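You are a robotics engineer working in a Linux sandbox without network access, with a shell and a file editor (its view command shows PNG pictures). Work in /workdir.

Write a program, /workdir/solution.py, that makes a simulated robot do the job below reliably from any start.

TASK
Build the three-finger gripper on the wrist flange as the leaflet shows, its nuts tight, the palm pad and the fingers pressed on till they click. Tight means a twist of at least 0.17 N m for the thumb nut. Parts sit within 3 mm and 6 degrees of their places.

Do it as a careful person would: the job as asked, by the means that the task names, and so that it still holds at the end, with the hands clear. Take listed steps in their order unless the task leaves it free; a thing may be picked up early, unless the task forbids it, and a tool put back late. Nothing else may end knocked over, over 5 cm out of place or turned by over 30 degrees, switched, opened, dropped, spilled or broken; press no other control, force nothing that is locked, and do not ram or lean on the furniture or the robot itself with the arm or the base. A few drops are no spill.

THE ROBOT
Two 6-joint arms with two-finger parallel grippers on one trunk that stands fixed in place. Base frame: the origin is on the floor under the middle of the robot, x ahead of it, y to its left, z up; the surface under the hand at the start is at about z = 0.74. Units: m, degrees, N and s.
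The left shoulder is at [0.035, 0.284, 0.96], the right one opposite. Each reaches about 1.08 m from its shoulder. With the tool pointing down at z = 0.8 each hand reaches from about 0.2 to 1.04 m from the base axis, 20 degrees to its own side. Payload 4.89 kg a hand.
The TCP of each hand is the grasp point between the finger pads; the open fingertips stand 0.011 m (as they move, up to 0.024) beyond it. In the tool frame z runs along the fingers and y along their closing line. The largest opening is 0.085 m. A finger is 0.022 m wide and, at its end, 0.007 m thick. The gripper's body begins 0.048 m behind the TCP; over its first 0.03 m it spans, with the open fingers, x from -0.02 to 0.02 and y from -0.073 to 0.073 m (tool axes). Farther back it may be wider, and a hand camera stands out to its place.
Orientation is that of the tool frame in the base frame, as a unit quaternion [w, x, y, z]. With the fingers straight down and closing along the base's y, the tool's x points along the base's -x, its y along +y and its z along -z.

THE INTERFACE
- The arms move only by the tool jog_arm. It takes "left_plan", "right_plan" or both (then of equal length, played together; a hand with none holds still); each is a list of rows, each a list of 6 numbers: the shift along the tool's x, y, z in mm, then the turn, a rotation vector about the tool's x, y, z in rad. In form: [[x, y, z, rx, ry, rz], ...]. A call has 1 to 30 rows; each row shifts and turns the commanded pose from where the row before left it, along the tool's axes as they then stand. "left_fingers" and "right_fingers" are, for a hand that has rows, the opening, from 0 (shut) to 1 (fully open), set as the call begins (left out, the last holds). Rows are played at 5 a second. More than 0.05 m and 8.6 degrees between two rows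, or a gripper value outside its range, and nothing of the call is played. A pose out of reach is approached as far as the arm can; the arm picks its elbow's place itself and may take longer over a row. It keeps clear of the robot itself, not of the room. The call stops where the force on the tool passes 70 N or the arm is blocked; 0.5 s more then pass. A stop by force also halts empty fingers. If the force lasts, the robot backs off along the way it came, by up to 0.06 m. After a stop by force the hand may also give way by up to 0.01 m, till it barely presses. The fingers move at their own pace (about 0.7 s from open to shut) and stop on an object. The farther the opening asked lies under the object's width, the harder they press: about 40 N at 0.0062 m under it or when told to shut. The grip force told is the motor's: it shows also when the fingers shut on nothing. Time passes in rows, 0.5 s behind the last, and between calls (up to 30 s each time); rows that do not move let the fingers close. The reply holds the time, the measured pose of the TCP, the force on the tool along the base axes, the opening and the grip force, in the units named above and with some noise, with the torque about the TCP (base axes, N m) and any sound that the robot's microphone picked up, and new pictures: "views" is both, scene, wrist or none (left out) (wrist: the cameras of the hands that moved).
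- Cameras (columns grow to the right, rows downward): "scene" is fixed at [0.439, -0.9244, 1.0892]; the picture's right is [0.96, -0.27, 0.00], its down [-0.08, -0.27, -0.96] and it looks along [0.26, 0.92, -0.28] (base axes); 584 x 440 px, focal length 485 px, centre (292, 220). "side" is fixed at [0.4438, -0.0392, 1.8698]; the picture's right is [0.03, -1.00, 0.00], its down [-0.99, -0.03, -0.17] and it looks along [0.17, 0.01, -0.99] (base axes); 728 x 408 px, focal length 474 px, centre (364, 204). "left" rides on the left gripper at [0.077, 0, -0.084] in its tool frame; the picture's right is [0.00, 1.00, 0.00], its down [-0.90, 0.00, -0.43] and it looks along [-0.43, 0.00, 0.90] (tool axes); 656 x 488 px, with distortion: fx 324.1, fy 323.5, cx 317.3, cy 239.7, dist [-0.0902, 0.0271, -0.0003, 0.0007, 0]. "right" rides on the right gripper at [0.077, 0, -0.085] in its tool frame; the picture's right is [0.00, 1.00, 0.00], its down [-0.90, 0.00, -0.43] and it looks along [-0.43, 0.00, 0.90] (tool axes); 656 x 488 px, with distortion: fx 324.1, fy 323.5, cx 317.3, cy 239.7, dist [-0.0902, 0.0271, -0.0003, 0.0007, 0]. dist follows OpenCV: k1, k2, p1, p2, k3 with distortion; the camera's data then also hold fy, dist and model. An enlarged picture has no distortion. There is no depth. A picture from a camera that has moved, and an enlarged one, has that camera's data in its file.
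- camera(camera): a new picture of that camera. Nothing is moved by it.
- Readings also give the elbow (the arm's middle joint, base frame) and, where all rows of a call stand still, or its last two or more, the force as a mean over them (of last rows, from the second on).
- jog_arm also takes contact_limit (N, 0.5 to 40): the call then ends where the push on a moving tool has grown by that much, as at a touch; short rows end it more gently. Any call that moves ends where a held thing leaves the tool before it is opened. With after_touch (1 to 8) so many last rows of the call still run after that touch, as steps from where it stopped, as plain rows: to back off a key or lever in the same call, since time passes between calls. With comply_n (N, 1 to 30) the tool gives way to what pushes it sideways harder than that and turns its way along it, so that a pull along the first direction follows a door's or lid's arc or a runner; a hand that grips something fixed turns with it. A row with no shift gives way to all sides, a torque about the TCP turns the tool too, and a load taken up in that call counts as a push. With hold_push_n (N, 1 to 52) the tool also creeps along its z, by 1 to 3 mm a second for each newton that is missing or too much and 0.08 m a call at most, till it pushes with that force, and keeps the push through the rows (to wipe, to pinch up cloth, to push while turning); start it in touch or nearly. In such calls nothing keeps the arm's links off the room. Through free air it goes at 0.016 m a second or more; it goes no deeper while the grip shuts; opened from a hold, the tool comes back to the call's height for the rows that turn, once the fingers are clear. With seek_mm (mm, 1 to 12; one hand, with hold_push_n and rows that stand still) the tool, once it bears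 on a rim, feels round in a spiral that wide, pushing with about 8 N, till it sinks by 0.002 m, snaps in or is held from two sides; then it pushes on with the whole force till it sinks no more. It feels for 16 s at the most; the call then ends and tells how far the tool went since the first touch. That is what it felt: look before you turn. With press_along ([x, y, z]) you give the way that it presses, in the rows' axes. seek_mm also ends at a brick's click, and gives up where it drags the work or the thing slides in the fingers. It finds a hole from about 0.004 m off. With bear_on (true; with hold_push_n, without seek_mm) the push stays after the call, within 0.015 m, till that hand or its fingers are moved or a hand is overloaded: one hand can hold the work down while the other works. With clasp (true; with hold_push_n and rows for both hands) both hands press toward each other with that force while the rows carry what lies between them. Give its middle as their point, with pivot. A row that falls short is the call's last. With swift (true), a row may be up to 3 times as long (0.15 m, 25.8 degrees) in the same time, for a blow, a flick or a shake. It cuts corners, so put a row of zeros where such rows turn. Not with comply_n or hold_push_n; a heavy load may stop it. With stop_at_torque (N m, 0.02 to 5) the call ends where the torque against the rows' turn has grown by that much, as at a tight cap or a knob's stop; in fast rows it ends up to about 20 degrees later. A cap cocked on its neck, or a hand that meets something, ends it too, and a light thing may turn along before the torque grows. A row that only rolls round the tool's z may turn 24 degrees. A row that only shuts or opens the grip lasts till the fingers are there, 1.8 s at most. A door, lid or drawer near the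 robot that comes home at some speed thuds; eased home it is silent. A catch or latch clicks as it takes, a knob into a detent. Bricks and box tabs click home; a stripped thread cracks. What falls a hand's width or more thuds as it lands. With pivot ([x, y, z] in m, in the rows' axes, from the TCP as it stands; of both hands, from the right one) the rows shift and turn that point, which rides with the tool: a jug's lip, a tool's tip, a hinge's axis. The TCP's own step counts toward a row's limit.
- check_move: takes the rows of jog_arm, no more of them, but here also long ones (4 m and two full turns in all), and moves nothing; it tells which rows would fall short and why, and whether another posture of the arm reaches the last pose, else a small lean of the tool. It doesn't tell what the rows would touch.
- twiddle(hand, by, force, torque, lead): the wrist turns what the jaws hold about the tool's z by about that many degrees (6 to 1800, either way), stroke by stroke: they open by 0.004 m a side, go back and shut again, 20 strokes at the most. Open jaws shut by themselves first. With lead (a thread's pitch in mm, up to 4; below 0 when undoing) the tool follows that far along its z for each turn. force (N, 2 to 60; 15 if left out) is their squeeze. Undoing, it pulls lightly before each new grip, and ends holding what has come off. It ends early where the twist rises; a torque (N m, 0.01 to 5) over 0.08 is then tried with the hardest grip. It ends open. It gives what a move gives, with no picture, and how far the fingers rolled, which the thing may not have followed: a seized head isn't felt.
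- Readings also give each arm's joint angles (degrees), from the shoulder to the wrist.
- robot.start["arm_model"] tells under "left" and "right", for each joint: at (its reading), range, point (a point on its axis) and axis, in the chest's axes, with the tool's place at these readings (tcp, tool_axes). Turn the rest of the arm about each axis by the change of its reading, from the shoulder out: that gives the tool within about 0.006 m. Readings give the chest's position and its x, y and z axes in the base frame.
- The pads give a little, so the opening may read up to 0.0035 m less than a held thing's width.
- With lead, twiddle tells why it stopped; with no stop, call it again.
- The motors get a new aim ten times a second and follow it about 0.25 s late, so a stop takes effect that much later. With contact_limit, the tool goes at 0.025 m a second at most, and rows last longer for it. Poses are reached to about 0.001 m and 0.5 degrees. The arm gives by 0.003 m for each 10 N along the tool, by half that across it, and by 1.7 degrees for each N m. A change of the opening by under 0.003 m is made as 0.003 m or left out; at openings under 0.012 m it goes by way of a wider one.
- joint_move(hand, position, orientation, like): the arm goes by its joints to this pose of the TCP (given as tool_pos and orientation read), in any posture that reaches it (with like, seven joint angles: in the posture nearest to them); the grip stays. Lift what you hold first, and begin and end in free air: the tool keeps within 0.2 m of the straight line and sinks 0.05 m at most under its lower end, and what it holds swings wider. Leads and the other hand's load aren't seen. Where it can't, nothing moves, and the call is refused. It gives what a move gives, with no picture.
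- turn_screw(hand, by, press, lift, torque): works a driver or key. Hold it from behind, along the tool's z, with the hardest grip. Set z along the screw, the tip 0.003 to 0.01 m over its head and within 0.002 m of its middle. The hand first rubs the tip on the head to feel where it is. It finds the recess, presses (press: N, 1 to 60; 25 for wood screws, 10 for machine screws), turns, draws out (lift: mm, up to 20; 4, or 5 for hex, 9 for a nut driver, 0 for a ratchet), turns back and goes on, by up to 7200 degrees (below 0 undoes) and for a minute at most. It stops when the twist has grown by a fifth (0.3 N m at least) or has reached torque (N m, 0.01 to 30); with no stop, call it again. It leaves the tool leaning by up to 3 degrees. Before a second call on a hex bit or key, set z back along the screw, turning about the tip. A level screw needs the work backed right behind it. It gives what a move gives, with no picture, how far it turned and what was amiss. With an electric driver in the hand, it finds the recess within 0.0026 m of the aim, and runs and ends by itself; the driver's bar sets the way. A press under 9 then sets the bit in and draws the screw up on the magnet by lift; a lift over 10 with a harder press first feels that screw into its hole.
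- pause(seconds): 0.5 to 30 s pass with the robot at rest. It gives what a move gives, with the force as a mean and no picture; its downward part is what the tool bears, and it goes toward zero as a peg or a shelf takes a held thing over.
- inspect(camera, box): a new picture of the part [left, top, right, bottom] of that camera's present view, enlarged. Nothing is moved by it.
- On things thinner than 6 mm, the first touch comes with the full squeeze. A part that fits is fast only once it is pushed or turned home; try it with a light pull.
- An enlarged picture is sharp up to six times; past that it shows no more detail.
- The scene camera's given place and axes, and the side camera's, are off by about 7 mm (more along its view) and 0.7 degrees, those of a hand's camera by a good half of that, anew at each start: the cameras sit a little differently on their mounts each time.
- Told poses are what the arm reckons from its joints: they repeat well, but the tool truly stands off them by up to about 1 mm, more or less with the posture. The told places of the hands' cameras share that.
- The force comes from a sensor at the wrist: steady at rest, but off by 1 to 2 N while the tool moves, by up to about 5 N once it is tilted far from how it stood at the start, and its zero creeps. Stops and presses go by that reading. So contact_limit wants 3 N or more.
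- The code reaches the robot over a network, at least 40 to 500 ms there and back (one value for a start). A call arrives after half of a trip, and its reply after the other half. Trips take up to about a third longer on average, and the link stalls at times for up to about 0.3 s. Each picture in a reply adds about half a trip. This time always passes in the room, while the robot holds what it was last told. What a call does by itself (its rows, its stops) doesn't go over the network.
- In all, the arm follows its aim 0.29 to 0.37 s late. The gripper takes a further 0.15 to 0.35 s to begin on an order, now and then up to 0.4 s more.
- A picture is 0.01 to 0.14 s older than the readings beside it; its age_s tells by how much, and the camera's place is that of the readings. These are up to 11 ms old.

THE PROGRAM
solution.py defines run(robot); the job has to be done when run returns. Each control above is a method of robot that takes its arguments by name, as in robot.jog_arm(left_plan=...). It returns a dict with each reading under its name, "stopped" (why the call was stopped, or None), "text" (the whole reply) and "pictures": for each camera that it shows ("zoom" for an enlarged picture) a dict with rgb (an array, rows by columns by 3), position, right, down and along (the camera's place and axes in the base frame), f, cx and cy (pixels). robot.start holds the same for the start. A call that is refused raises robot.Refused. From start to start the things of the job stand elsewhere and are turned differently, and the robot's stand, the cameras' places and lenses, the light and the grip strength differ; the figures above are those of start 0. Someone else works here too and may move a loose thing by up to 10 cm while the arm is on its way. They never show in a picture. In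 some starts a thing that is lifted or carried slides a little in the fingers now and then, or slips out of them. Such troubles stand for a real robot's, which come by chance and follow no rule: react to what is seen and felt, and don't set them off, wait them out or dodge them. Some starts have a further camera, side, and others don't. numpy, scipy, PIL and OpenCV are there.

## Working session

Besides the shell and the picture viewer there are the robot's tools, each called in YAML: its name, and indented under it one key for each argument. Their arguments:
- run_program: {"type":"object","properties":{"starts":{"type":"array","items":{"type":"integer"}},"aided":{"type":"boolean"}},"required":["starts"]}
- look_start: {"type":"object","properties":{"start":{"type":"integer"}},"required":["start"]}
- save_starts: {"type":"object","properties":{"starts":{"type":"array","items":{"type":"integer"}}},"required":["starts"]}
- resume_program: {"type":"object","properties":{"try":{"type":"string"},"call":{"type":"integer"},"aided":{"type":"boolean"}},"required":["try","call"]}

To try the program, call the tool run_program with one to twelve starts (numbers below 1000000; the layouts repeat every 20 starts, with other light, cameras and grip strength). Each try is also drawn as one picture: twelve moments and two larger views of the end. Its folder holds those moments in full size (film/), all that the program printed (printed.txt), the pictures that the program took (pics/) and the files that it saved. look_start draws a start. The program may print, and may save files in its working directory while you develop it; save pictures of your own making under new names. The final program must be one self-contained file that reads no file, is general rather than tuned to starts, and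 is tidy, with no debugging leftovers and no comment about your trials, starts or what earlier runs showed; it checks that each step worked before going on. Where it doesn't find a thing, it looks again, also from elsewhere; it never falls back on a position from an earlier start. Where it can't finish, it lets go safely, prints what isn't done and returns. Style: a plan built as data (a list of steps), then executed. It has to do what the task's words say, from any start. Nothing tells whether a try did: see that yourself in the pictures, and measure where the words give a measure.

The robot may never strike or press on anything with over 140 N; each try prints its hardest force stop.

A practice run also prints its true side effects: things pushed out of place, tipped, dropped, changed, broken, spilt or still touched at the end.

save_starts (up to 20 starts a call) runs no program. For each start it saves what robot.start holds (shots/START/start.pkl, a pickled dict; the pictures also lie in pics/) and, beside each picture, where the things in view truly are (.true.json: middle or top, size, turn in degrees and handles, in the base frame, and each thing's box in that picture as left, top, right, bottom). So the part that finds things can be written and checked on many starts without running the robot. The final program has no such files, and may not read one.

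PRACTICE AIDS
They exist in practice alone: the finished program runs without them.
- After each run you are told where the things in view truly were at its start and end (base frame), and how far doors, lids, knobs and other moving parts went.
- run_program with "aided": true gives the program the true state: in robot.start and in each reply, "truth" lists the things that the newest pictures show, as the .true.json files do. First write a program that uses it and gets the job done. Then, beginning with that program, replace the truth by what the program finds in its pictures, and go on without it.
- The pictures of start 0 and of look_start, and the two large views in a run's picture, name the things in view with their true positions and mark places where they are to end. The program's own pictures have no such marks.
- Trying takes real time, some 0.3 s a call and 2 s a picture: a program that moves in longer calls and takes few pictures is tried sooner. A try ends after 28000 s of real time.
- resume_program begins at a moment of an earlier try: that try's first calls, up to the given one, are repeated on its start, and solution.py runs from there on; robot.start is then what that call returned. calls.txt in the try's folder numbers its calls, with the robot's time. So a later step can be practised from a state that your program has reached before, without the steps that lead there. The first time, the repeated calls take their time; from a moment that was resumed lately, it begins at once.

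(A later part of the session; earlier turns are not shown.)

```bash
cd /workdir; cat src/g_work.py src/h_plan.py dev/harness.py dev/util.py dev/build.sh
```

```text
# ----------------------------------------------------------------------------------------------------------- work

CROWDED = 0.09          # loose things this near the flange's axis are in the way
TIGHT = 0.17            # N m
HOVER = 16 * MM
HELD = (0.8, 0.4, 0.8, 1, 1, 1.5)       # how far a thing may be off its grip, in mm and degrees


@dataclass
class Step:
    """A part, what it goes on, its seats there (mm, degrees), how far over a seat it first engages, and its fastening."""
    kind: str
    on: str
    seats: list
    entry: float
    fastening: str = None
    proud: float = 2.8      # how far over its seat it may stand before it is fastened, in mm


class Builder:
    """Carries out the steps."""

    def __init__(self, robot, plan):
        self.bench = Bench(robot, Counter(step.kind for step in plan))
        self.mislaid = None         # near where a part went missing
        self.flaws = []

    def do(self, step):
        """Builds one part in, trying again after troubles."""
        bench, count, troubles = self.bench, len(self.bench.built), 0
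        for _ in range(30):
            try:
                self.put_aside()
                move = self.choose(step)
                print(f"{move.thing.kind}: {move.arm.side} builds={move.builds} tilt {tilt_of(move.thing.T @ move.grip.T):.0f}/{tilt_of(move.target @ move.grip.T):.0f} w {move.grip.width*1e3:.0f} at", np.round(move.thing.middle, 3), "up", round(move.thing.T[2, 2], 2), "t", move.arm.reply["clock"])  # dev
                if self.take(move):
                    if move.builds:
                        self.build_in(move.arm, step)
                    else:
                        self.set_down(move.arm, move.target)
            except Trouble as trouble:
                print(f"{step.kind}: {trouble}")
                troubles += 1
                self.mislaid = trouble.place if isinstance(trouble, Dropped) else self.mislaid
            if len(bench.built) > count:
                return
            if troubles > 9:
                break
        raise GiveUp(f"the {step.kind} could not be built in")

    def seats(self, step):
        """The free seats for this step's part, at each turn that fits, each with the thing that it is on."""
        bench, period = self.bench, PERIOD.get(step.kind, 360) or 15
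        seats = [(base.T @ frame(np.multiply(at, MM), rz=turn), base) for base in bench.built if base.kind == step.on
                 for *at, turn in step.seats]
        return [(T @ frame(rz=turn), base) for T, base in seats for turn in range(0, 360, period)
                if not any(t.kind == step.kind and length((t.T - T)[:2, 3]) < 0.01 for t in bench.built)]

    def choose(self, step):
        """The next move: with what crowds the flange, else with a part for this step, else with what hems that in."""
        bench = self.bench
        if self.mislaid is not None or step.kind in bench.missing():
            place, self.mislaid = self.mislaid, None
            bench.search(place)
        seats = [T for T, _ in self.seats(step)]
        loose = sorted(bench.loose, key=lambda t: bench.off_axis(t.cloud()))
        crowding = [t for t in loose if bench.off_axis(t.cloud()) < CROWDED]
        parts = [Planner(bench, t, seats, step.entry * MM) for t in loose if t.kind == step.kind]
        if not parts:
            raise GiveUp(f"a {step.kind} is nowhere to be seen")

        def options():
            yield from (Planner(bench, t).aside() for t in crowding if t.kind != step.kind)
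            for group in ([p for p in parts if p.thing in crowding], parts):
                yield from (p.onward(stops) for stops in range(4) for p in group)
            gaps = [(length(t.middle - p.thing.middle) - t.shape.radius - p.thing.shape.radius, k)
                    for p in parts for k, t in enumerate(loose) if t is not p.thing]
            yield from (Planner(bench, loose[k]).aside() for gap, k in sorted(gaps) if gap < 0.05)
        move = next(filter(None, options()), None)
        if move is None:
            for part in parts:
                bench.loose.remove(part.thing)
                bench.confirm(part.thing)
            raise Trouble("there is no way to take it")
        return move

    def take(self, move):
        """Picks the thing up; tells whether it did, and does not where the thing lies otherwise than was planned for."""
        bench, thing, arm, grip = self.bench, move.thing, move.arm, move.grip
        planned = thing.T @ grip.T
        bench.failed.append((arm, planned))
        bench.travel(arm, planned @ frame(-STAND_OFF * Z), move.opening)
        seen = bench.sight(arm.look(around(thing, 10 * MM)), thing)
        if seen is None:
            bench.loose.remove(thing)
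            self.mislaid = thing.middle
            raise Trouble("it is no longer where it was")
        if PERIOD.get(thing.kind) == 0:
            seen.T = turned(shifted(thing.T, seen.middle - thing.middle), swing(thing.T[:3, 2], seen.T[:3, 2]), seen.middle)
        thing.T, tool = seen.T, seen.T @ grip.T
        shift, turn = apart(planned, tool)
        if shift > 4 * MM or turn > 7:
            bench.failed.pop()
            return False
        arm.move(tool @ frame(-0.04 * Z))
        if not all(arm.feel(tool, -tool[:3, 2], d, 6) for d in ((35, 30, 25, 20, 15, 12.5, 10, 7.5), (5, 2.5, 0))):
            print("   met", six(inv(tool) @ arm.T), arm.force)  # dev
            arm.move(tool @ frame(-STAND_OFF * Z), step=0.012)
            raise Trouble("the hand met something on its way to it")
        off = (inv(tool) @ arm.T)[:3, 3] * [1, 0, 1]
        arm.set_jaws(0)
        print("   at grasp", six(inv(tool) @ arm.T), "gap", arm.gap, arm.force, arm.reply[arm.side + "_gripper_force"])  # dev
        if not -6.5 * MM < arm.gap - grip.width < 3 * MM:
            self.let_go(arm, move.opening)
            raise Trouble("the jaws did not close on it")
        arm.load, arm.width = Thing(thing.kind, shifted(inv(grip.T), -off)), grip.width
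        bench.loose.remove(thing)
        bench.failed.pop()
        arm.move(shifted(arm.aim, bench.rise(thing) * Z), step=0.01)
        return True

    @staticmethod
    def let_go(arm, opening):
        """Opens the jaws and draws the hand back."""
        arm.load = None
        arm.set_jaws(opening)
        arm.move(arm.aim @ frame(-STAND_OFF * Z), step=0.012)

    def measure_load(self, arm):
        """Measures how the thing sits in the jaws; tells whether that showed."""
        held, others = Thing(arm.load.kind, arm.T @ arm.load.T), self.bench.things
        view = arm.look(around(held, 9 * MM))
        kept = examined(view, held, HELD, others, arm.T, 1.5 * MM)
        slid = [examined(view, t, np.multiply(HELD, 1.4), others, arm.T, 1.2 * MM)
                for t in likely_slips(view, held, carry(arm.T, (fingertip(arm.width) - 5 * MM) * Z))]
        seen = max([kept] + [t for t in slid if t.score > kept.score + 0.04], key=lambda t: t.score)
        axes = pose(arm.T[:3, :3], held.middle)  # dev
        print(f"   load {kept.score:.2f} {seen.score:.2f}", six(inv(axes) @ seen.T @ inv(held.T) @ axes), "SLID" * (seen is not kept), arm.gap)  # dev
        debug(view, [seen], others, "load")  # dev
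        if seen.score > 0.5:
            arm.load = Thing(held.kind, inv(arm.T) @ seen.T)
        return seen.score > 0.5

    def set_down(self, arm, target):
        """Puts the held thing on the bench, by feel."""
        bench, kind = self.bench, arm.load.kind
        bench.travel(arm, shifted(target @ inv(arm.load.T), 0.025 * Z))
        self.measure_load(arm)
        tool = target @ inv(arm.load.T)
        opening = handling(arm, tool, arm.width, [], bench.obstacles())[1] or arm.width + 6 * MM
        if arm.feel(tool, Z, (20, 15, 10, 7.5, 5), 6):
            arm.feel(tool, Z, (2.5, 0, -0.7), 4)
        else:
            arm.push(4, 1)
        print("   down", six(inv(tool) @ arm.T), arm.force)  # dev
        bench.loose.append(Thing(kind, target))
        self.let_go(arm, opening)

    def put_aside(self):
        """Frees a hand that still holds something."""
        for arm in self.bench.arms:
            if arm.load:
                target = Planner(self.bench, Thing(arm.load.kind, arm.T @ arm.load.T)).resting_place(arm)
                if target is None:
                    raise GiveUp(f"there is no place to set the {arm.load.kind} down")
                self.set_down(arm, target)

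    def look_at_stack(self, arm, part):
        """A view of the built parts, and the move that takes them from their known poses to where that view has them."""
        bench = self.bench
        view = arm.look(np.r_[circle(68, 58, 12) * MM + bench.built[0].T[:3, 3], around(part, 5 * MM)])
        move, score = fit([view], bench.built, (1.5, 1.5, 0.7, 0.05, 0.05, 0.15), 2 * MM, [part, *bench.loose], most=900)
        print(f"   stack {score:.2f}", np.round((carry(move, bench.built[0].middle) - bench.built[0].middle) * 1e3, 2))  # dev
        debug(view, [Thing(t.kind, move @ t.T) for t in bench.built], [part], "stack")  # dev
        return view, move if score > 0.35 else np.eye(4)

    def build_in(self, arm, step):
        """Takes the held part to a seat, puts it in, fastens it, and checks it."""
        bench, points, spent = self.bench, self.bench.obstacles(), []

        def fitting(seat):
            tool = seat @ inv(arm.load.T)
            cost, opening = handling(arm, tool, arm.width, [(step.entry * MM + HOVER) * Z], points, 0.5 * MM)
            return cost + apart(tool, arm.T)[1] / 400 + sum(apart(seat, T)[1] < 50 for T in spent), opening
        for attempt in range(3):
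            seat, base = min(self.seats(step), key=lambda s: fitting(s[0])[0])
            hover = shifted(seat, (step.entry * MM + HOVER) * Z)
            bench.travel(arm, hover @ inv(arm.load.T))
            if not self.measure_load(arm):
                raise Trouble("it does not show in the jaws")
            opening = fitting(seat)[1]
            if opening is None:
                continue
            goal, arm.clicked = self.sight_seat(arm, seat, base), False
            try:
                if not self.insert(arm, step, goal @ inv(arm.load.T), 2.5 * attempt):
                    arm.move(hover @ inv(arm.load.T), step=5 * MM)
                    spent.append(seat)
                    continue
                fast = getattr(self, step.fastening)(arm, goal) if step.fastening else False
            except Dropped:
                print(f"{step.kind}: it slipped out of the jaws at its seat")
                fast = False
            self.let_go(arm, max(opening, arm.gap))
            return self.check(arm, step, seat, fast)
        raise Trouble("it does not go in as it is held")

    def sight_seat(self, arm, seat, base):
        """The seat as the hand's camera shows it from just above."""
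        held = Thing(arm.load.kind, arm.T @ arm.load.T)
        view, move = self.look_at_stack(arm, held)
        if base is not self.bench.built[0]:
            others = [held] + [Thing(t.kind, move @ t.T) for t in self.bench.built if t is not base]
            seen = examined(view, Thing(base.kind, move @ base.T), (0.7, 0.7, 0.1, 0.03, 0.03, 0.5), others, reach=1.5 * MM)
            print(f"   base {seen.score:.2f}", six(inv(move @ base.T) @ seen.T))  # dev
            if seen.score > 0.6:
                move = seen.T @ inv(base.T)
        return move @ seat

    @staticmethod
    def insert(arm, step, tool, seek):
        """Lowers the held part till the tool is at this pose, feeling round so far (mm) if it catches; tells if it is in."""
        def height():
            return (arm.T - tool)[2, 3] / MM
        def state(tag): print("   " + tag, np.round((arm.T - tool)[:3, 3] * 1e3, 2), round(apart(arm.T, tool)[1], 1), arm.force, extra(arm.reply))  # dev
        if arm.feel(tool, Z, step.entry + np.array([13, 10.5, 8, 5.5, 3]), 6):
            arm.feel(tool, Z, [*np.arange(step.entry + 0.5, step.entry - 5, -2.5), *np.arange(step.entry - 7, 4, -4.5), 1], 6)
        state("lowered")  # dev
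        for _ in range(5):
            before = height()
            arm.push(10, 1.6, comply_n=3)
            state("pushed")  # dev
            if height() < step.proud or arm.clicked:
                return True
            if before - height() < 0.7:
                if not seek:
                    break
                arm.push(12, 1, seek_mm=seek)
                state("sought")  # dev
                seek = 0
        return False

    def press(self, arm, goal):
        """Presses the part till it clicks: in the jaws, and with the fingertips on its top if it slides in them."""
        top, start = Thing(arm.load.kind, goal).cloud(), arm.T[2, 3]
        for force in (14, 17, 20, 23, 27, 32):
            if not arm.clicked and start - arm.T[2, 3] < 6 * MM:
                arm.push(force, 1.4)
                print("   pressed", force, round((arm.T[2, 3] - start) * 1e3, 1), arm.force, extra(arm.reply))  # dev
        if not arm.clicked:
            self.let_go(arm, arm.width + 8 * MM)
            spot = top[top[:, 2] > top[:, 2].max() - 2.5 * MM].mean(0)
            tool = pose(arm.T[:3, :3], spot) @ frame(-fingertip(0) * Z)
            arm.move(shifted(tool, max(0.015, arm.T[2, 3] - tool[2, 3]) * Z), gap=0)
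            arm.feel(tool, Z, (12, 8, 4, 0, -3), 6)
            for force in (20, 28, 36, 45):
                if not arm.clicked:
                    arm.push(force, 1.4)
                    print("   topped", force, six(inv(tool) @ arm.T), arm.force, extra(arm.reply))  # dev
            arm.move(shifted(arm.aim, 0.01 * Z), step=5 * MM)
        return arm.clicked

    @staticmethod
    def screw(arm, goal):
        """Turns the nut down till it is tight; tells whether it is."""
        arm.load, stiff = None, 0
        for _ in range(6):
            reply = arm.twiddle(by=1800, force=20, torque=1.45 * TIGHT, lead=1.25)
            print("   twiddled", np.round((arm.T - goal)[:3, 3] * 1e3, 1), extra(reply))  # dev
            stiff += reply["fingers rolled"] < 100 * reply["strokes"]
            if "torque asked" in str(reply["stopped"]) or stiff and arm.meets_twist(1.1 * TIGHT):
                return True
            if stiff == 3 or reply["stopped"]:
                break
        return False

    def check(self, arm, step, seat, fast):
        """Looks whether the part is in its seat and notes it as built; if not, as loose or mislaid."""
        bench, part = self.bench, Thing(step.kind, seat)
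        for again in (False, True):
            if again and not bench.look_from(arm, part.middle, 0.2, (bearing(arm.T[:3, 1]) + 20, bearing(arm.T[:3, 1]) + 160)):
                break
            view, move = self.look_at_stack(arm, part)
            stack, there = [Thing(t.kind, move @ t.T) for t in bench.built], Thing(step.kind, move @ seat)
            seated = examined(view, there, (0.6, 0.6, 0.3, 0.02, 0.02, 2), stack, reach=1.5 * MM)
            high = max((examined(view, Thing(step.kind, shifted(there.T, z * MM * Z)), (0.5, 0.5, 2, 2, 2, 3), stack, reach=2 * MM)
                        for z in np.arange(4, step.entry + 4, 4)), key=lambda t: t.score)
            print(f"   built {seated.score:.2f}", six(inv(there.T) @ seated.T), f"high {high.score:.2f}", six(inv(there.T) @ high.T), fast)  # dev
            debug(view, [seated], stack, "built")  # dev
            if high.score > max(0.58, seated.score + 0.1) and (high.T - there.T)[2, 3] > 3 * MM and not fast:
                bench.loose.append(Thing(step.kind, inv(move) @ high.T))
                raise Trouble("it stands over its seat")
            if fast or seated.score > 0.45:
                bench.built.append(Thing(step.kind, inv(move) @ seated.T if seated.score > 0.45 else seat))
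                bench.needed[step.kind] -= 1
                if step.fastening and not fast:
                    self.flaws.append(f"a {step.kind} is in its place but not known to be fast")
                return
        self.mislaid = part.middle
        raise Trouble("it is not in its seat")

    def finish(self):
        """Sets down what is still held and takes both hands clear."""
        try:
            self.put_aside()
        except (Trouble, GiveUp) as why:
            print(f"Could not set down what the hand holds: {why}")
        for arm in sorted(self.bench.arms, key=lambda arm: arm is not self.bench.busy):
            try:
                self.bench.go(arm, self.bench.parking(arm))
            except Trouble as why:
                print(f"Could not park: {why}")


# ----------------------------------------------------------------------------------------------------------- plan

def round_the_axis(radius, z, first):
    return [(radius * math.cos(math.radians(a)), radius * math.sin(math.radians(a)), z, a) for a in range(first, 360, 120)]


PLAN = [
    Step("servo", "flange", [(0, 0, 20, 0)], entry=7.7),
    *3 * [Step("sleeve", "flange", round_the_axis(STUD_CIRCLE, 20.2, 60), entry=67.7)],
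    Step("guide", "flange", [(0, 0, 48.6, 0)], entry=39.3),
    Step("cam", "servo", [(0, 0, 34.4, 0)], entry=8.8),
    *3 * [Step("slider", "guide", round_the_axis(41, 11.7, 0), entry=12.7)],
    Step("cover", "flange", [(0, 0, 73.3, 0)], entry=19.3),
    *3 * [Step("nut", "flange", round_the_axis(STUD_CIRCLE, 78.7, 60), entry=9.3, fastening="screw", proud=8.2)],
    Step("pad", "cover", [(0, 0, 12.4, 0)], entry=8.2, fastening="press", proud=3.5),
    *3 * [Step("finger", "slider", [(0, 0, 19.8, 0)], entry=12.3, fastening="press", proud=5)],
]


def run(robot):
    builder, undone = Builder(robot, PLAN), list(PLAN)
    try:
        builder.bench.survey()
        while undone:
            builder.do(undone[0])
            undone.pop(0)
    except (GiveUp, Trouble) as why:
        print(f"Stopped: {why}. Not built in: {', '.join(step.kind for step in undone)}.")
    builder.finish()
    for flaw in builder.flaws:
        print(f"Not done: {flaw}.")
    if not undone and not builder.flaws:
        print("The gripper is built.")


_N = [0]
def debug(view, things, others, tag):
    im = view.rgb.copy()
    for u in view.pixels(view.edges_of(things, [t for t in others if t not in things], 1500)[0]):
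        cv2.circle(im, (int(round(u[0] * 16)), int(round(u[1] * 16))), 10, (0, 255, 0), -1, cv2.LINE_AA, 4)
    _N[0] += 1
    name = f"d{_N[0]:03d}_{tag}_{things[-1].kind}"
    cv2.putText(im, name, (3, 16), 0, .55, (255, 255, 0), 1, cv2.LINE_AA)
    cv2.imwrite(name + ".jpg", im[..., ::-1], [1, 92])
    import pickle
    pickle.dump(dict(rgb=view.rgb, f=view.f, centre=view.centre, tool=view.tool, camera=view.arm.camera, side=view.arm.side, gap=view.arm.gap, grey=view.arm.grey,
                     things=[(t.kind, t.T) for t in things], others=[(t.kind, t.T) for t in others]), open(name + ".pkl", "wb"))

def six(T): return " ".join(f"{v:.1f}" for v in untwist(T) * [1e3, 1e3, 1e3, 57.3, 57.3, 57.3])
def keep(views, bench, kind):
    import pickle
    _N[0] += 1
    pickle.dump(dict(views=[dict(jpg=cv2.imencode(".png", v.rgb)[1], f=v.f, centre=v.centre, tool=v.tool, camera=v.arm.camera, side=v.arm.side, grey=v.arm.grey, gap=v.arm.gap) for v in views],
                     things=[[(t.kind, t.T) for t in L] for L in (bench.fixtures, bench.built, bench.loose)]), open(f"s{_N[0]:03d}_{kind}.pkl", "wb"))
    print(f"   kept s{_N[0]:03d}")
def extra(r):
    return " | ".join(l for l in r["text"].split("\n") if l and not l.startswith(("left", "right", "clock", "chest")))[:400]

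RESUME = None
_run = run
def run(robot):
    import builtins, traceback, time
    log = open("log.txt", "w"); calls = [0]; P = builtins.print
    def pr(*a, **k):
        P(f"[{calls[0]}]", *a, file=log, flush=True)
        if a and not str(a[0]).startswith((" ", "+")) and "builds=" not in str(a[0]): P(*a)
    globals()["print"] = pr
    np.set_printoptions(suppress=True, linewidth=200)
    class R:
        start = robot.start
        def __getattr__(s, k):
            f = getattr(robot, k)
            if k == "Refused" or not callable(f): return f
            def g(**kw):
                calls[0] += 1
                return f(**kw)
            return g
    t = time.time()
    import pickle, base64, zlib
    do = Builder.do
    def T3(L): return [(t.kind, t.T, t.score) for t in L]
    def saving(s, step):
        b = s.bench
        if sum(t.kind == step.kind for t in b.built) >= sum(p.kind == step.kind for p in PLAN): return
        if RESUME and skip[0] > 0: skip[0] -= 1; return
        pickle.dump(dict(calls=calls[0], start={k: v for k, v in start.items() if k != "pictures"}, lens={a.side: {**a.lens, "rgb": a.lens["rgb"] * 0} for a in b.arms},
                         arms=[(a.camera, a.grey, a.aim) for a in b.arms], needed=dict(b.needed), clutter=b.clutter, top=b.top,
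                         things=[T3(b.fixtures), T3(b.built), T3(b.loose)]), open(f"ck{calls[0]}.pkl", "wb"))
        do(s, step)
    Builder.do = saving
    start = robot.start; skip = [0]
    if RESUME:
        st = pickle.loads(zlib.decompress(base64.b64decode(RESUME))); calls[0] = st["calls"]
        start = R.start = {**st["start"], **robot.start, "pictures": st["lens"]}
        def survey(b):
            for a, (a.camera, a.grey, aim) in zip(b.arms, st["arms"]): a.aim = aim if apart(aim, a.T)[0] < 0.002 and apart(aim, a.T)[1] < 1 else a.T
            b.needed.clear(); b.needed.update(st["needed"]); b.clutter, b.top = st["clutter"], st["top"]
            b.fixtures, b.built, b.loose = ([Thing(*x) for x in L] for L in st["things"])
            kinds = [t.kind for t in b.built]
            skip[0] = sum(n for k, n in Counter(kinds[1:]).items() if n < sum(p.kind == k for p in PLAN))
        Bench.survey = survey
    try:
        _run(R())
    except Exception:
        pr(traceback.format_exc()[-700:])
    pr(f"real {time.time() - t:.0f} s cpu {time.process_time():.0f}")
import sys,pickle,glob,json,time,os
sys.path.insert(0,'/workdir/dev')
os.system('cat /workdir/src/*.py > /workdir/dev/lib.py') if not os.environ.get('NOBUILD') else None
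from lib import *
import lib
np.set_printoptions(precision=2,suppress=True,linewidth=200)
NAMES={'servo motor':'servo','spacer sleeve':'sleeve','guide plate':'guide','cam disc':'cam','finger slider':'slider','cover plate':'cover','thumb nut':'nut','palm pad':'pad','gripper finger':'finger'}
class FakeRobot:
    def __init__(s,k): s.start=pickle.load(open(f'/workdir/shots/{k}/start.pkl','rb'))
def survey(k):
    r=FakeRobot(k); A={s:Arm(r,s) for s in ('left','right')}; V=[]
    for p in pickle.load(open(glob.glob(f'/workdir/runs/0[01][019]_start{k}/survey.pkl')[0],'rb')):
        a=A[p['hand']]; a.T=p['tool']; V.append(View(p,a))
    return A,V
def truth(k):
    out={}
    for f in glob.glob(f'/workdir/shots/{k}/pics/*.true.json'):
        for t in json.load(open(f))['things']:
            if t['name'] in NAMES: out[tuple(t['centre'])]=t
    return list(out.values())
def overlay(v,things,zoom=1,others=(),col=(0,255,0)):
    im=cv2.resize(v.rgb,None,fx=zoom,fy=zoom,interpolation=cv2.INTER_CUBIC).copy()
    if things:
        for u in (v.pixels(v.edges_of(things,others,3000)[0])+.5)*zoom-.5:
            cv2.circle(im,(int(round(u[0]*16)),int(round(u[1]*16))),10,col,-1,cv2.LINE_AA,4)
    return im
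def crop(v,things,size=300,others=(),pad=1.3,draw=True):
    t=things[0]; r=t.shape.radius*pad/v.pixel_size(t.middle); z=size/2/r; c=v.pixels(t.middle)
    im=cv2.warpAffine(v.rgb,np.array([[z,0,size/2-z*c[0]],[0,z,size/2-z*c[1]]]),(size,size),flags=cv2.INTER_CUBIC)
    if draw:
      for u in (v.pixels(v.edges_of(things,others,3000)[0])-c)*z+size/2:
        cv2.circle(im,(int(round(u[0]*16)),int(round(u[1]*16))),9,(0,255,0),-1,cv2.LINE_AA,4)
    return im
def caption(im,s): cv2.putText(im,s,(3,14),0,.45,(255,255,0),1,cv2.LINE_AA); return im
def show(ims,cols,out='/tmp/a.png',scale=1):
    h=max(i.shape[0] for i in ims); w=max(i.shape[1] for i in ims)
    W=np.zeros((h*((len(ims)+cols-1)//cols),w*cols,3),np.uint8)
    for k,i in enumerate(ims): W[k//cols*h:k//cols*h+i.shape[0],k%cols*w:k%cols*w+i.shape[1]]=i
    if scale!=1: W=cv2.resize(W,None,fx=scale,fy=scale,interpolation=cv2.INTER_AREA)
    cv2.imwrite(out,W[...,::-1])
def P6(T): return np.r_[T[:3,3]*1000,Rotation.from_matrix(T[:3,:3]).as_euler('xyz',degrees=True)].round(1)
def calibrated(k,run='012'):
    d=pickle.load(open(f'/workdir/runs/{run}_start{k}/cal.pkl','rb')); b=Bench(FakeRobot(k%20),{}); V=[]
    for a in b.arms: a.camera=d['cam'][a.side]; a.grey=d['grey'][a.side]
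    for p in d['pics']:
        a=[a for a in b.arms if a.side==p['hand']][0]; a.T=p['tool']; a.gap=p['gap']; V.append(View(p,a))
    b.built=[Thing('flange',d['flange'])]
    return b,V
class FA: pass
def dview(run,name):
    d=pickle.load(open(glob.glob(f'/workdir/runs/{run}/{name}*.pkl')[0],'rb')); a=FA(); a.T=d['tool']; a.camera=d['camera']; a.gap=d['gap']; a.grey=d['grey']; a.side=d['side']
    v=View(dict(rgb=d['rgb'],f=d['f'],cx=d['centre'][0]+.5,cy=d['centre'][1]+.5),a)
    return v,[Thing(*t) for t in d['things']],[Thing(*t) for t in d['others']]
def kept(run,name):
    d=pickle.load(open(glob.glob(f'/workdir/runs/{run}/{name}*.pkl')[0],'rb')); V=[]
    for p in d['views']:
        a=FA(); a.T=p['tool']; a.camera=p['camera']; a.gap=p['gap']; a.grey=p['grey']; a.side=p['side']
        V.append(View(dict(rgb=cv2.imdecode(p['jpg'],1),f=p['f'],cx=p['centre'][0]+.5,cy=p['centre'][1]+.5),a))
    return V,[[Thing(*t) for t in L] for L in d['things']]
def restored(run,call):
    st=pickle.load(open(f'/workdir/runs/{run}/ck{call}.pkl','rb')); r=FA(); r.start={**st['start'],'pictures':st['lens']}
    B=Builder(r,PLAN); b=B.bench
    for a,(a.camera,a.grey,a.aim) in zip(b.arms,st['arms']): a.T=a.aim; a.gap=0.03
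    b.needed.clear(); b.needed.update(st['needed']); b.clutter,b.top=st['clutter'],st['top']
    b.fixtures,b.built,b.loose=([Thing(*x) for x in L] for L in st['things'])
    return B
#!/bin/bash
cd /workdir; cat src/*.py > dev/lib.py; cat src/*.py $1 > solution.py
```

```bash
cd /workdir; cat dev/det.py; cat /tmp/t48.py; free -m; for s in 53 54 56 39; do cat runs/022_start$s/printed.txt; ls runs/022_start$s/pics | wc -l; done; ls runs/022_start52 | head -20; head -30 runs/022_start52/log.txt; tail -1 runs/022_start*/log.txt
```

```text
import sys; sys.path.insert(0,'/workdir/dev')
from util import *
FL=pickle.load(open('/tmp/flanges.pkl','rb'))
def prepared(k):
    A,V=survey(k); Ts=[FL[k,s] for s in A if abs(bearing(FL[k,s][:3,0]))<10]
    p=np.mean([T[:3,3] for T in Ts],0); p[2]=BENCH; F=Thing('flange',frame(p))
    for s,a in A.items():
        v=max([v for v in V if v.arm is a],key=lambda v:v.edges_of([F])[2])
        t=refitted([v],F,(10,10,10,.01,.01,.01),8*MM)
        a.camera=shifted(a.camera,v.tool[:3,:3].T@(F.middle-t.middle))
        t=np.concatenate([v.raw_tints[::8, ::8].reshape(-1, 3) for v in V if v.arm is a]); a.grey=np.median(t[t[:,2]>math.log(60),:2],0)
    return A,V,F
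if __name__=='__main__':
  for k in map(int,sys.argv[1:]):
    A,V,F=prepared(k); tr=truth(k); t0=time.time(); line=''
    fl=[t for a in A.values() for t in find([v for v in V if v.arm is a],'flange',1,[])]; fl.sort(key=lambda t:-t.score)
    line+=f'fla {fl[0].score:.2f}:{length(fl[0].middle-F.middle)*1e3:.0f},{apart(fl[0].T,F.T)[1]:.0f}'
    b=Bench(FakeRobot(k),{}); b.built=[F]; r=find(V,'rack',1,b.things)[:1]; line+=f' rack {r[0].score:.2f}'
    b.fixtures=[refitted(V, Thing("rack", level(t.T, BENCH)), FLAT, 4 * MM) for t in r]; b.chart(V); known=b.things
    for kind,n in [('guide',1),('cover',1),('cam',1),('slider',3),('servo',1),('finger',3),('pad',1),('nut',3),('sleeve',3)]:
        f=find(V,kind,n,known); out=[]
        for t in f:
            d=min([(length(np.array(a['centre'])-t.middle)*1000,abs(a['tilt']-angle(t.T[:3,2],Z))) for a in tr if NAMES[a['name']]==kind],default=(99,0))
            out.append(f'{t.score:.2f}'[1:]+(f'!{d[0]:.0f},{d[1]:.0f}' if d[0]>7 or d[1]>12 else ''))
        line+=f' {kind[:3]} '+' '.join(out[:n])+'|'+''.join(o[:3] for o in out[n:n+1])
        known+=f[:n]
    print(k,line,f'{time.time()-t0:.0f}s',flush=True); pickle.dump([(t.kind,t.T,t.score) for t in [F,b.fixtures[0]]+[t for t in known if t.kind in HOLDS]],open(f'/tmp/det{k}.pkl','wb'))
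import sys; sys.path.insert(0,'/workdir/dev')
from util import *
r=FakeRobot(48); b=Bench(r,{}); A={a.side:a for a in b.arms}
fs=sorted(glob.glob('/workdir/runs/020_start48/pics/*zoom.png')); V=[]
for i,f in enumerate(fs):
    p=json.load(open(f[:-3]+'json')); p['rgb']=cv2.imread(f)[...,::-1].copy()
    a=A['left' if i<6 else 'right']; a.T=camera_pose(p)@inv(a.camera); V.append(View(p,a)); print(i,f[-12:],P6(a.T))
for a in b.arms:
    t=np.concatenate([v.raw_tints[::8, ::8].reshape(-1, 3) for v in V[:12] if v.arm is a]); a.grey=np.median(t[t[:,2]>math.log(60),:2],0)
    for t in find([v for v in V[:12] if v.arm is a],'flange',1,[],[0]): print(a.side,P6(t.T),t.score)
a=A['right']; F=find([v for v in V[:12] if v.arm is a],'flange',1,[],[0])[0]
ims=[]
for v in V[12:]:
    out=[]
    for reach in (6,10,15):
        s=refitted([v],F,(10,10,10,2,2,2),reach*MM,most=1500); out.append((round(s.score,2),P6(s.T)))
    print(out); ims.append(overlay(v,[F]))
show([cv2.resize(i,(400,300)) for i in ims],4)
               total        used        free      shared  buff/cache   available
Mem:            3984         351        3049          13         811        3633
Swap:              0           0           0
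60
58
60
60
calls.txt
ck121.pkl
ck140.pkl
ck203.pkl
ck222.pkl
ck241.pkl
ck260.pkl
ck279.pkl
ck300.pkl
ck319.pkl
ck340.pkl
ck367.pkl
ck391.pkl
ck415.pkl
ck451.pkl
ck487.pkl
ck64.pkl
ck83.pkl
d001_sight_slider.jpg
d001_sight_slider.pkl
[40]    calibration left [0.84, 0.8, 0.78, 0.82, 0.71, 0.74, 0.77]
[40]    calibration left [0.84, 0.8, 0.78, 0.82, 0.71, 0.74, 0.77]
[40]    calibration left [0.84, 0.8, 0.78, 0.82, 0.72, 0.74, 0.77]
[56]    calibration right [0.87, 0.83, 0.79, 0.84, 0.73, 0.78, 0.81]
[56]    calibration right [0.87, 0.83, 0.79, 0.84, 0.73, 0.78, 0.81]
[56]    calibration right [0.87, 0.83, 0.79, 0.84, 0.73, 0.78, 0.81]
[56]    found guide [([0.711, 0.153, 0.753], 0.67)]
[56]    found cover [([0.721, -0.213, 0.751], 0.86)]
[56]    found cam [([0.466, 0.237, 0.75], 0.79)]
[56]    found slider [([0.433, -0.372, 0.758], 0.76), ([0.438, 0.036, 0.754], 0.74), ([0.52, 0.088, 0.755], 0.68)]
[56]    found servo [([0.432, -0.167, 0.763], 0.8), ([0.738, 0.545, 0.763], 0.43), ([0.771, 0.583, 0.763], 0.39)]
[56]    found finger [([0.663, -0.365, 0.75], 0.71), ([0.778, 0.01, 0.749], 0.67), ([0.805, -0.367, 0.751], 0.65)]
[56]    found pad [([0.725, -0.379, 0.746], 0.7), ([0.515, -0.381, 0.747], 0.37), ([0.872, -0.307, 0.742], 0.37)]
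[56]    found nut [([0.868, -0.305, 0.749], 0.83), ([0.565, -0.096, 0.749], 0.77), ([0.521, -0.381, 0.746], 0.71), ([0.533, 0.466, 0.752], 0.32)]
[56]    found sleeve [([0.63, 0.351, 0.751], 0.88), ([0.456, 0.382, 0.754], 0.76), ([0.694, 0.255, 0.754], 0.72), ([0.469, 0.446, 0.748], 0.55), ([0.805, -0.333, 0.752], 0.4)]
[58]    sight slider 0.84 flat 0.83 moved -0.1 -1.1 0.7 -0.7 -0.2 0.4 free-flat 0.0 -0.2 0.4 0.5 -0.2 -0.1
[60]    sight finger 0.82 flat 0.82 moved -0.4 -0.4 -0.3 0.6 0.2 0.6 free-flat 0.0 0.5 -0.1 0.1 -0.0 0.5
[62]    sight guide 0.75 flat 0.72 moved -0.0 -0.4 -0.9 0.2 0.6 -0.3 free-flat 0.0 0.0 0.6 0.0 -0.0 0.0
[64]    sight finger 0.83 flat 0.83 moved -0.0 0.5 0.4 -1.2 0.0 -0.3 free-flat -0.1 0.8 -0.0 0.5 0.1 -0.1
[64] servo: right builds=True tilt 0/0 w 28 at [ 0.432 -0.167  0.763] up 1.0 t 156.8
[66]    sight servo 0.87 flat 0.86 moved -0.4 -0.1 -1.2 -0.3 -0.3 0.0 free-flat 0.1 0.0 -0.0 0.1 -0.2 -0.0
[71]    at grasp -0.3 -0.4 -0.0 0.2 -0.0 -0.3 gap 0.0281 [-0.41 -0.35  0.08] 26.8
[74]    load 0.80 0.80 -0.2 -0.1 -0.0 -0.1 -0.3 -0.0  0.0281
[75]    stack 0.77 [-0.11  0.22 -0.15]
[77]    lowered [-0.09  0.22  6.02] 0.4 [ 0.5 -0.6 -1.5] stopped in row 4 (right hand): the force on the tool changed by as much as was asked; the commanded pose now lies on the row's line, as far along as the tool got
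[78]    pushed [0.11 0.22 0.02] 0.3 [-0.49 -0.98  7.32] 
[83]    stack 0.80 [ 0.14 -0.3  -0.01]
[83]    built 0.80 -0.5 0.5 0.1 0.0 0.0 -0.2 high 0.63 1.5 -0.1 3.1 -0.9 -4.8 -0.1 False
[83] sleeve: left builds=True tilt 7/0 w 18 at [0.694 0.255 0.754] up 0.99 t 76.3
[87]    sight sleeve 0.89 flat 0.88 moved 0.2 -3.1 0.6 -6.7 -0.6 0.3 free-flat -0.1 -0.0 0.4 0.1 -0.3 0.7tail: option used in invalid context -- 1
```

```bash
cd /workdir; cat runs/022_start59/log.txt | cut -c1-260 | sed -n '16,200p' | head -90
```

```text
[58]    sight sleeve 0.92 flat 0.92 moved 0.7 0.0 0.4 1.3 -0.7 1.5 free-flat -0.0 0.0 0.5 -0.0 -0.1 -1.0
[60]    sight finger 0.84 flat 0.82 moved 0.8 0.0 0.2 0.1 0.1 -0.7 free-flat -0.2 1.6 -0.2 0.7 0.2 -0.2
[62]    sight slider 0.85 flat 0.85 moved -0.3 -0.9 0.8 -1.3 -0.2 -0.4 free-flat 0.0 0.0 0.1 0.3 -0.1 -0.1
[66]    sight sleeve 0.90 flat 0.90 moved -0.1 -0.0 -0.5 -0.2 0.5 1.7 free-flat -0.2 0.0 1.1 0.1 0.1 0.9
[69]    sight pad 0.94 flat 0.94 moved -0.3 0.4 -0.8 0.5 -0.1 -2.0 free-flat 0.1 0.1 -0.2 0.3 -0.2 0.1
[72]    sight guide 0.78 flat 0.73 moved -0.4 0.3 -0.4 1.5 1.0 0.4 free-flat -0.1 0.0 1.0 0.0 0.1 -0.0
[74]    sight finger 0.72 flat 0.69 moved 0.7 1.3 -0.5 -0.5 -0.4 1.1 free-flat 0.3 1.8 0.2 -0.1 -0.0 0.4
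[74] sleeve: left builds=False tilt 0/0 w 18 at [0.536 0.096 0.754] up 1.0 t 180.9
[76]    sight sleeve 0.86 flat 0.86 moved -0.0 0.3 0.0 -0.0 -0.0 1.5 free-flat 0.0 0.0 0.3 -0.2 -0.2 -0.2
[81]    at grasp -0.2 0.4 -0.2 -0.0 -0.1 0.0 gap 0.0179 [-0.13 -0.37  0.26] 29.7
[84]    load 0.84 0.84 0.2 0.0 -0.3 -0.2 -0.4 -0.1  0.0179
[86]    down -0.1 -0.1 -0.4 -0.0 0.5 0.2 [ 0.4 -0.1  0.1]
[89] servo: left builds=True tilt 0/0 w 28 at [0.728 0.195 0.763] up 1.0 t 209.9
[91]    sight servo 0.92 flat 0.92 moved -0.3 0.1 -1.9 0.2 -0.1 0.2 free-flat 0.0 0.0 0.2 0.1 -0.3 0.0
[96]    at grasp 0.2 0.6 0.9 -0.1 -0.2 0.1 gap 0.0281 [ 0.14  0.14 -0.02] 30.1
[98] servo: the left arm was stopped
[100]    load 0.28 0.48 3.3 -0.4 5.0 -0.3 -29.4 1.5 SLID 0.0125
[102]    down -0.0 0.1 -26.0 0.2 -0.2 -0.0 [-0.75 -0.48  3.17]
[106] servo: left builds=True tilt 0/0 w 28 at [0.785 0.435 0.762] up 1.0 t 239.2
[108]    sight servo 0.92 flat 0.92 moved 1.6 0.2 -0.0 0.0 -0.0 -3.7 free-flat 0.1 0.1 -0.1 0.2 -0.2 -0.0
[113]    at grasp 0.5 0.1 -0.2 -0.2 0.0 0.1 gap 0.0281 [ 0.37  0.23 -0.09] 29.4
[116]    load 0.85 0.85 0.2 0.1 0.1 -0.0 -0.3 -0.2  0.0281
[117]    stack 0.75 [ 0.06  0.04 -0.08]
[119]    lowered [-0.42  0.39  0.81] 0.3 [ 0.4 -0.3 -1.6] 
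[120]    pushed [0.08 0.29 0.41] 0.2 [-1.51 -0.19  8.69] 
[125]    stack 0.81 [ 0.14 -0.02  0.27]
[125]    built 0.79 0.0 0.4 0.1 0.0 0.0 -0.5 high 0.66 1.1 -0.2 2.9 -0.6 -3.5 -0.4 False
[125] sleeve: left builds=True tilt 0/0 w 18 at [0.62  0.245 0.754] up 1.0 t 269.2
[127]    sight sleeve 0.88 flat 0.88 moved -0.5 0.3 0.0 0.0 -0.0 1.3 free-flat -0.1 0.1 0.3 0.0 -0.2 -0.2
[132]    at grasp 0.2 -0.0 -0.2 0.3 0.1 -0.1 gap 0.0179 [ 0.05  0.09 -0.18] 29.9
[135]    load 0.74 0.74 -0.1 0.0 -0.5 -0.3 -0.3 -0.1  0.0179
[136]    stack 0.81 [-0.15 -0.04  0.05]
[138]    lowered [-0.35  0.12  0.78] 0.5 [-0.3  0.2  0. ] 
[139]    pushed [-0.15 -0.08  0.48] 0.4 [-2.65  1.11  9.55] 
[144]    stack 0.74 [-0.18  0.01  0.31]
[144]    built 0.81 -0.1 -0.1 0.0 0.0 -0.0 0.0 high 0.81 -0.3 0.1 0.7 -0.0 -0.3 0.1 False
[144] sleeve: left builds=True tilt 0/0 w 18 at [0.538 0.233 0.754] up 1.0 t 302.6
[146]    sight sleeve 0.89 flat 0.89 moved 0.1 -0.5 0.0 -0.0 -0.0 -0.0 free-flat -0.1 0.0 0.4 0.0 -0.2 0.6
[151]    at grasp 1.2 -0.0 0.0 0.2 -0.0 -0.3 gap 0.0179 [ 0.14 -0.08 -0.33] 30.0
[154]    load 0.73 0.73 0.0 0.0 -0.3 -0.1 -0.3 -0.1  0.0179
[155]    stack 0.81 [ 0.14 -0.27  0.06]
[158]    lowered [-0.13  0.22 32.46] 0.2 [0.24 0.05 0.7 ] 
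[159]    pushed [-0.03  0.32 32.46] 0.4 [-2.06  1.18  9.12] 
[160] sleeve: the left arm was stopped
[160] sleeve: the left hand has no clear way
[160] sleeve: the left hand has no clear way
[160] sleeve: the left hand has no clear way
[160] sleeve: the left hand has no clear way
[160] sleeve: the left hand has no clear way
[160] sleeve: the left hand has no clear way
[160] sleeve: the left hand has no clear way
[160] sleeve: the left hand has no clear way
[160] sleeve: the left hand has no clear way
[160] Stopped: the sleeve could not be built in. Not built in: sleeve, sleeve, guide, cam, slider, slider, slider, cover, nut, nut, nut, pad, finger, finger, finger.
[160] Could not set down what the hand holds: the left hand has no clear way
[161] Could not park: the left arm was stopped
[162] real 645 s cpu 99
```

View /workdir/runs/022_start59/film.png

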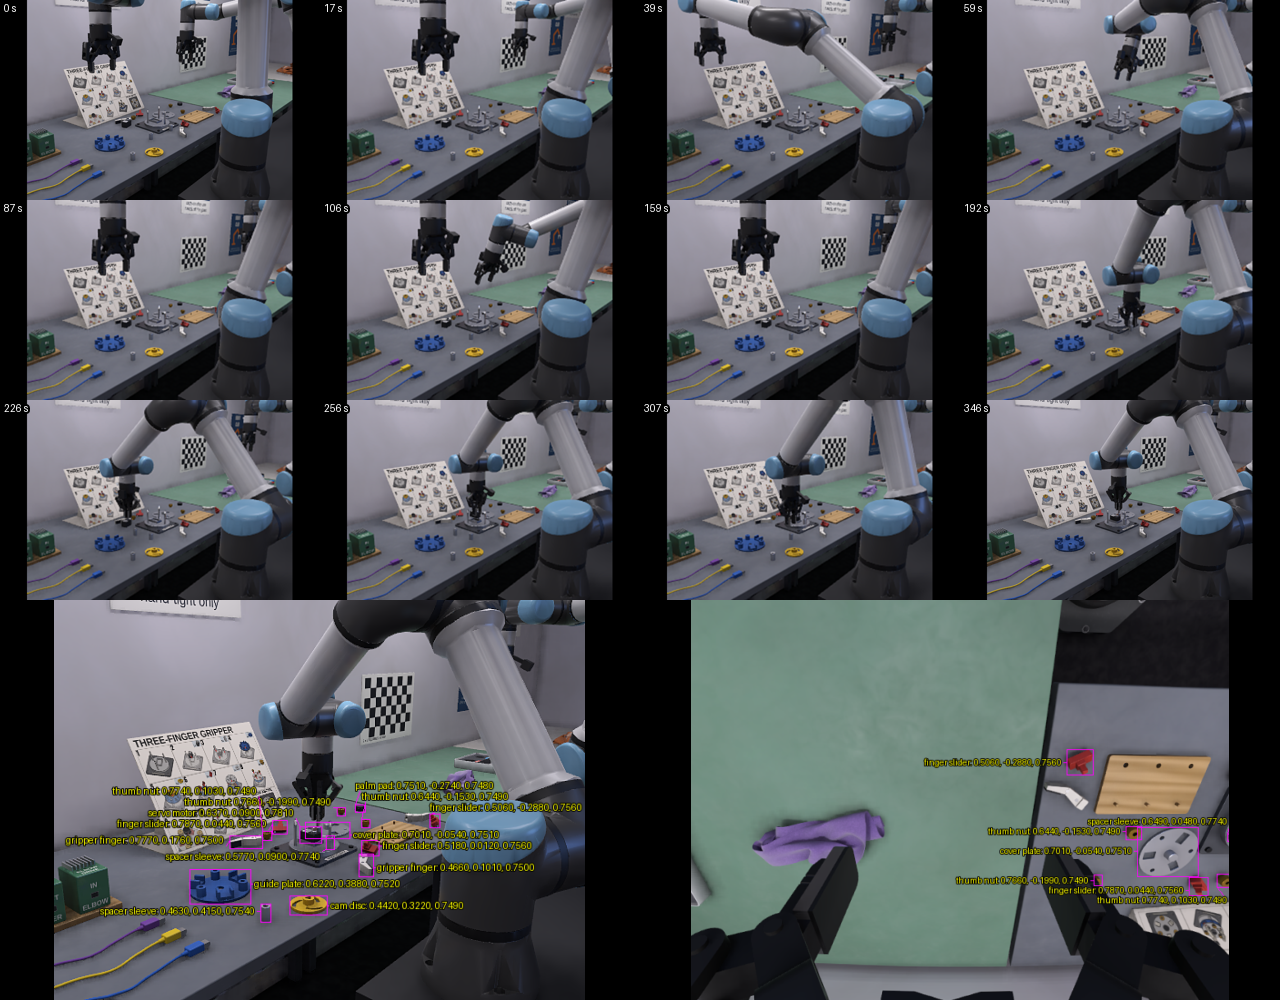

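```bash
cd /workdir; sed -n '96,99p;155,162p' runs/022_start59/calls.txt; grep -n "" runs/022_start45/log.txt | cut -c1-250 | tail -52
```

```text
96 223.0 s jog_arm
97 224.5 s jog_arm
98 226.3 s jog_arm
99 229.1 s jog_arm
155 322.3 s inspect
156 324.4 s jog_arm
157 327.8 s jog_arm
158 329.6 s jog_arm
159 332.1 s jog_arm
160 334.2 s jog_arm
161 344.7 s jog_arm
162 345.9 s jog_arm
67:[185]    kept s029
68:[187]    sight sleeve 0.25 flat 0.10 moved -1.4 1.3 -2.6 0.3 3.1 -1.3 free-flat -0.4 29.7 0.9 -4.4 -0.8 -0.0
69:[187]    sight sleeve 0.32 flat 0.42 moved -10.8 0.1 -5.3 -0.7 24.3 1.0 free-flat 2.1 28.2 0.6 -5.4 -8.1 -0.4
70:[189]    sight sleeve 0.08 flat 0.06 moved 2.3 0.3 1.3 -3.3 3.0 -0.1 free-flat 5.4 66.7 0.8 16.7 -1.4 0.0
71:[189]    sight sleeve 0.22 flat 0.05 moved -12.6 -4.8 12.7 -19.7 73.6 -12.8 free-flat 0.1 57.4 -0.1 -5.3 0.5 0.0
72:[192]    sight sleeve 0.15 flat 0.24 moved -5.0 3.4 0.1 17.3 11.4 -5.2 free-flat -0.8 14.3 5.3 52.7 0.3 -2.8
73:[192]    sight sleeve 0.41 flat 0.37 moved -14.7 4.8 17.2 -31.3 86.5 -35.5 free-flat -0.7 5.4 0.6 2.9 0.4 -0.0
74:[192]    searching {'sleeve': 1} round_the_place
75:[196]    found sleeve [([0.687, -0.173, 0.771], 0.71), ([0.695, -0.181, 0.75], 0.59), ([0.688, 0.269, 0.743], 0.54)]
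76:[196]    kept s036
77:[196] sleeve: right builds=False tilt 31/30 w 18 at [ 0.687 -0.173  0.771] up 0.48 t 413.7
78:[198]    sight sleeve 0.18 flat 0.23 moved -1.5 3.3 -0.4 14.9 0.9 0.2 free-flat 0.3 17.7 2.6 -14.5 -3.5 -0.6
79:[198]    sight sleeve 0.29 flat 0.24 moved 0.8 4.0 -3.2 30.7 -6.4 -8.0 free-flat -0.1 17.1 0.9 2.2 -1.6 0.0
80:[198] sleeve: it is no longer where it was
81:[198]    searching {'sleeve': 1} round_the_place
82:[202]    found sleeve [([0.698, -0.185, 0.743], 0.6), ([0.702, -0.262, 0.745], 0.47), ([0.557, -0.076, 0.757], 0.4)]
83:[202]    kept s039
84:[204]    sight sleeve 0.45 flat 0.50 moved 0.9 0.7 -0.4 3.8 1.4 -0.4 free-flat 0.5 -3.5 -0.7 9.2 0.7 -0.1
85:[204]    sight sleeve 0.57 flat 0.50 moved 0.2 2.4 -0.2 -0.2 -0.1 8.5 free-flat -0.5 -1.7 -0.4 5.1 -1.6 0.0
86:[206]    sight sleeve 0.40 flat 0.28 moved 1.5 -0.4 2.1 5.5 -3.9 14.2 free-flat 2.5 5.8 5.8 64.9 -16.3 -1.4
87:[206]    sight sleeve 0.49 flat 0.51 moved 5.5 -12.8 2.6 -62.2 -13.6 13.5 free-flat 0.0 -1.7 -0.0 2.3 -0.1 -0.0
88:[208]    sight sleeve 0.20 flat 0.19 moved -3.6 1.9 1.2 9.6 6.4 -1.3 free-flat 0.2 15.0 4.0 32.7 -4.3 1.1
89:[208]    sight sleeve 0.34 flat 0.34 moved 17.0 -6.8 5.7 -12.9 -85.4 23.1 free-flat 0.4 4.8 -0.2 5.8 0.1 -0.0
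90:[208]    searching {'sleeve': 1} on_the_flange
91:[215]    found sleeve [([0.697, -0.182, 0.745], 0.55), ([0.662, 0.202, 0.811], 0.55), ([0.68, 0.237, 0.761], 0.54)]
92:[215]    kept s046
93:[217]    sight sleeve 0.43 flat 0.51 moved -0.7 -0.7 3.7 8.0 -0.5 2.0 free-flat -0.2 -8.9 1.9 -14.7 1.3 0.1
94:[217]    sight sleeve 0.55 flat 0.43 moved -1.0 -4.8 30.9 11.5 177.1 26.7 free-flat -0.6 -2.1 -1.0 5.6 -1.5 0.0
95:[220]    sight sleeve 0.04 flat 0.03 moved -0.9 0.9 0.9 0.4 -1.3 -0.1 free-flat -0.1 65.6 0.1 11.0 1.8 -0.2
96:[220]    sight sleeve 0.05 flat 0.04 moved 7.6 -4.2 11.9 -13.1 -38.3 2.2 free-flat 0.7 58.7 -0.0 -2.7 -0.1 -0.0
97:[222]    sight sleeve 0.09 flat 0.20 moved 1.2 0.4 -0.2 1.3 -0.9 0.3 free-flat -0.4 21.3 2.2 41.8 0.6 0.1
98:[222]    sight sleeve 0.22 flat 0.20 moved -18.2 -2.0 21.5 -34.9 56.4 -21.9 free-flat 0.6 5.5 0.2 2.3 -0.4 0.0
99:[222]    searching {'sleeve': 1} <lambda>
100:[248]    found sleeve [([0.734, 0.632, 0.749], 0.58), ([0.734, 0.522, 0.752], 0.57), ([0.729, 0.548, 0.762], 0.56)]
101:[248]    kept s053
102:[252]    sight sleeve 0.32 flat 0.17 moved -1.1 0.2 -1.6 4.3 1.7 0.0 free-flat 0.2 2.3 0.1 11.7 -0.6 0.0
103:[252]    sight sleeve 0.53 flat 0.44 moved -1.3 3.0 36.0 -1.6 -176.3 8.7 free-flat -0.2 0.2 -0.1 -1.7 0.6 0.0
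104:[254]    sight sleeve 0.32 flat 0.18 moved -1.4 -1.9 -0.7 -3.3 -0.4 0.4 free-flat 0.5 4.9 0.4 11.6 -3.0 0.3
105:[254]    sight sleeve 0.39 flat 0.44 moved -19.5 -0.8 25.4 -12.8 96.1 -10.4 free-flat 0.2 0.6 0.2 -2.9 -0.7 -0.0
106:[256]    sight sleeve 0.22 flat 0.29 moved -0.2 -0.2 -0.1 -1.9 -1.3 -1.1 free-flat 1.2 17.6 -0.0 18.1 -3.1 0.4
107:[256]    sight sleeve 0.26 flat 0.28 moved -5.8 -0.4 23.1 3.2 174.8 -27.4 free-flat 0.3 9.2 0.0 -2.2 -0.9 -0.0
108:[256]    searching {'sleeve': 1} <lambda>
109:[281]    found sleeve [([0.467, 0.444, 0.755], 0.63), ([0.351, -0.424, 0.755], 0.61), ([0.593, 0.441, 0.761], 0.53)]
110:[281]    kept s060
111:[284]    sight sleeve 0.16 flat 0.08 moved 0.2 -0.1 -0.0 4.3 0.7 -2.6 free-flat -2.7 17.9 8.9 66.6 7.2 1.2
112:[284]    sight sleeve 0.28 flat 0.27 moved 8.9 0.9 20.4 -56.7 -47.1 31.9 free-flat -0.0 0.3 -0.0 1.9 0.1 -0.0
113:[287]    sight sleeve 0.10 flat 0.11 moved 2.0 -0.3 -1.1 -0.1 -2.8 0.0 free-flat 0.1 5.2 0.3 -0.7 -0.6 -0.0
114:[287]    sight sleeve 0.24 flat 0.22 moved -18.0 -1.2 4.2 -2.0 46.2 1.7 free-flat -0.9 4.3 0.0 -2.9 -0.3 -0.0
115:[290]    sight sleeve 0.19 flat 0.22 moved -0.9 -0.5 1.1 -5.3 4.4 -4.0 free-flat 15.5 17.6 8.7 47.2 -40.3 2.0
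116:[290]    sight sleeve 0.29 flat 0.28 moved -9.1 18.1 23.9 -12.2 107.6 -91.9 free-flat 0.1 5.2 0.4 2.9 0.5 -0.0
117:[290] Stopped: a sleeve is nowhere to be seen. Not built in: sleeve, guide, cam, slider, slider, slider, cover, nut, nut, nut, pad, finger, finger, finger.
118:[292] real 971 s cpu 213
```

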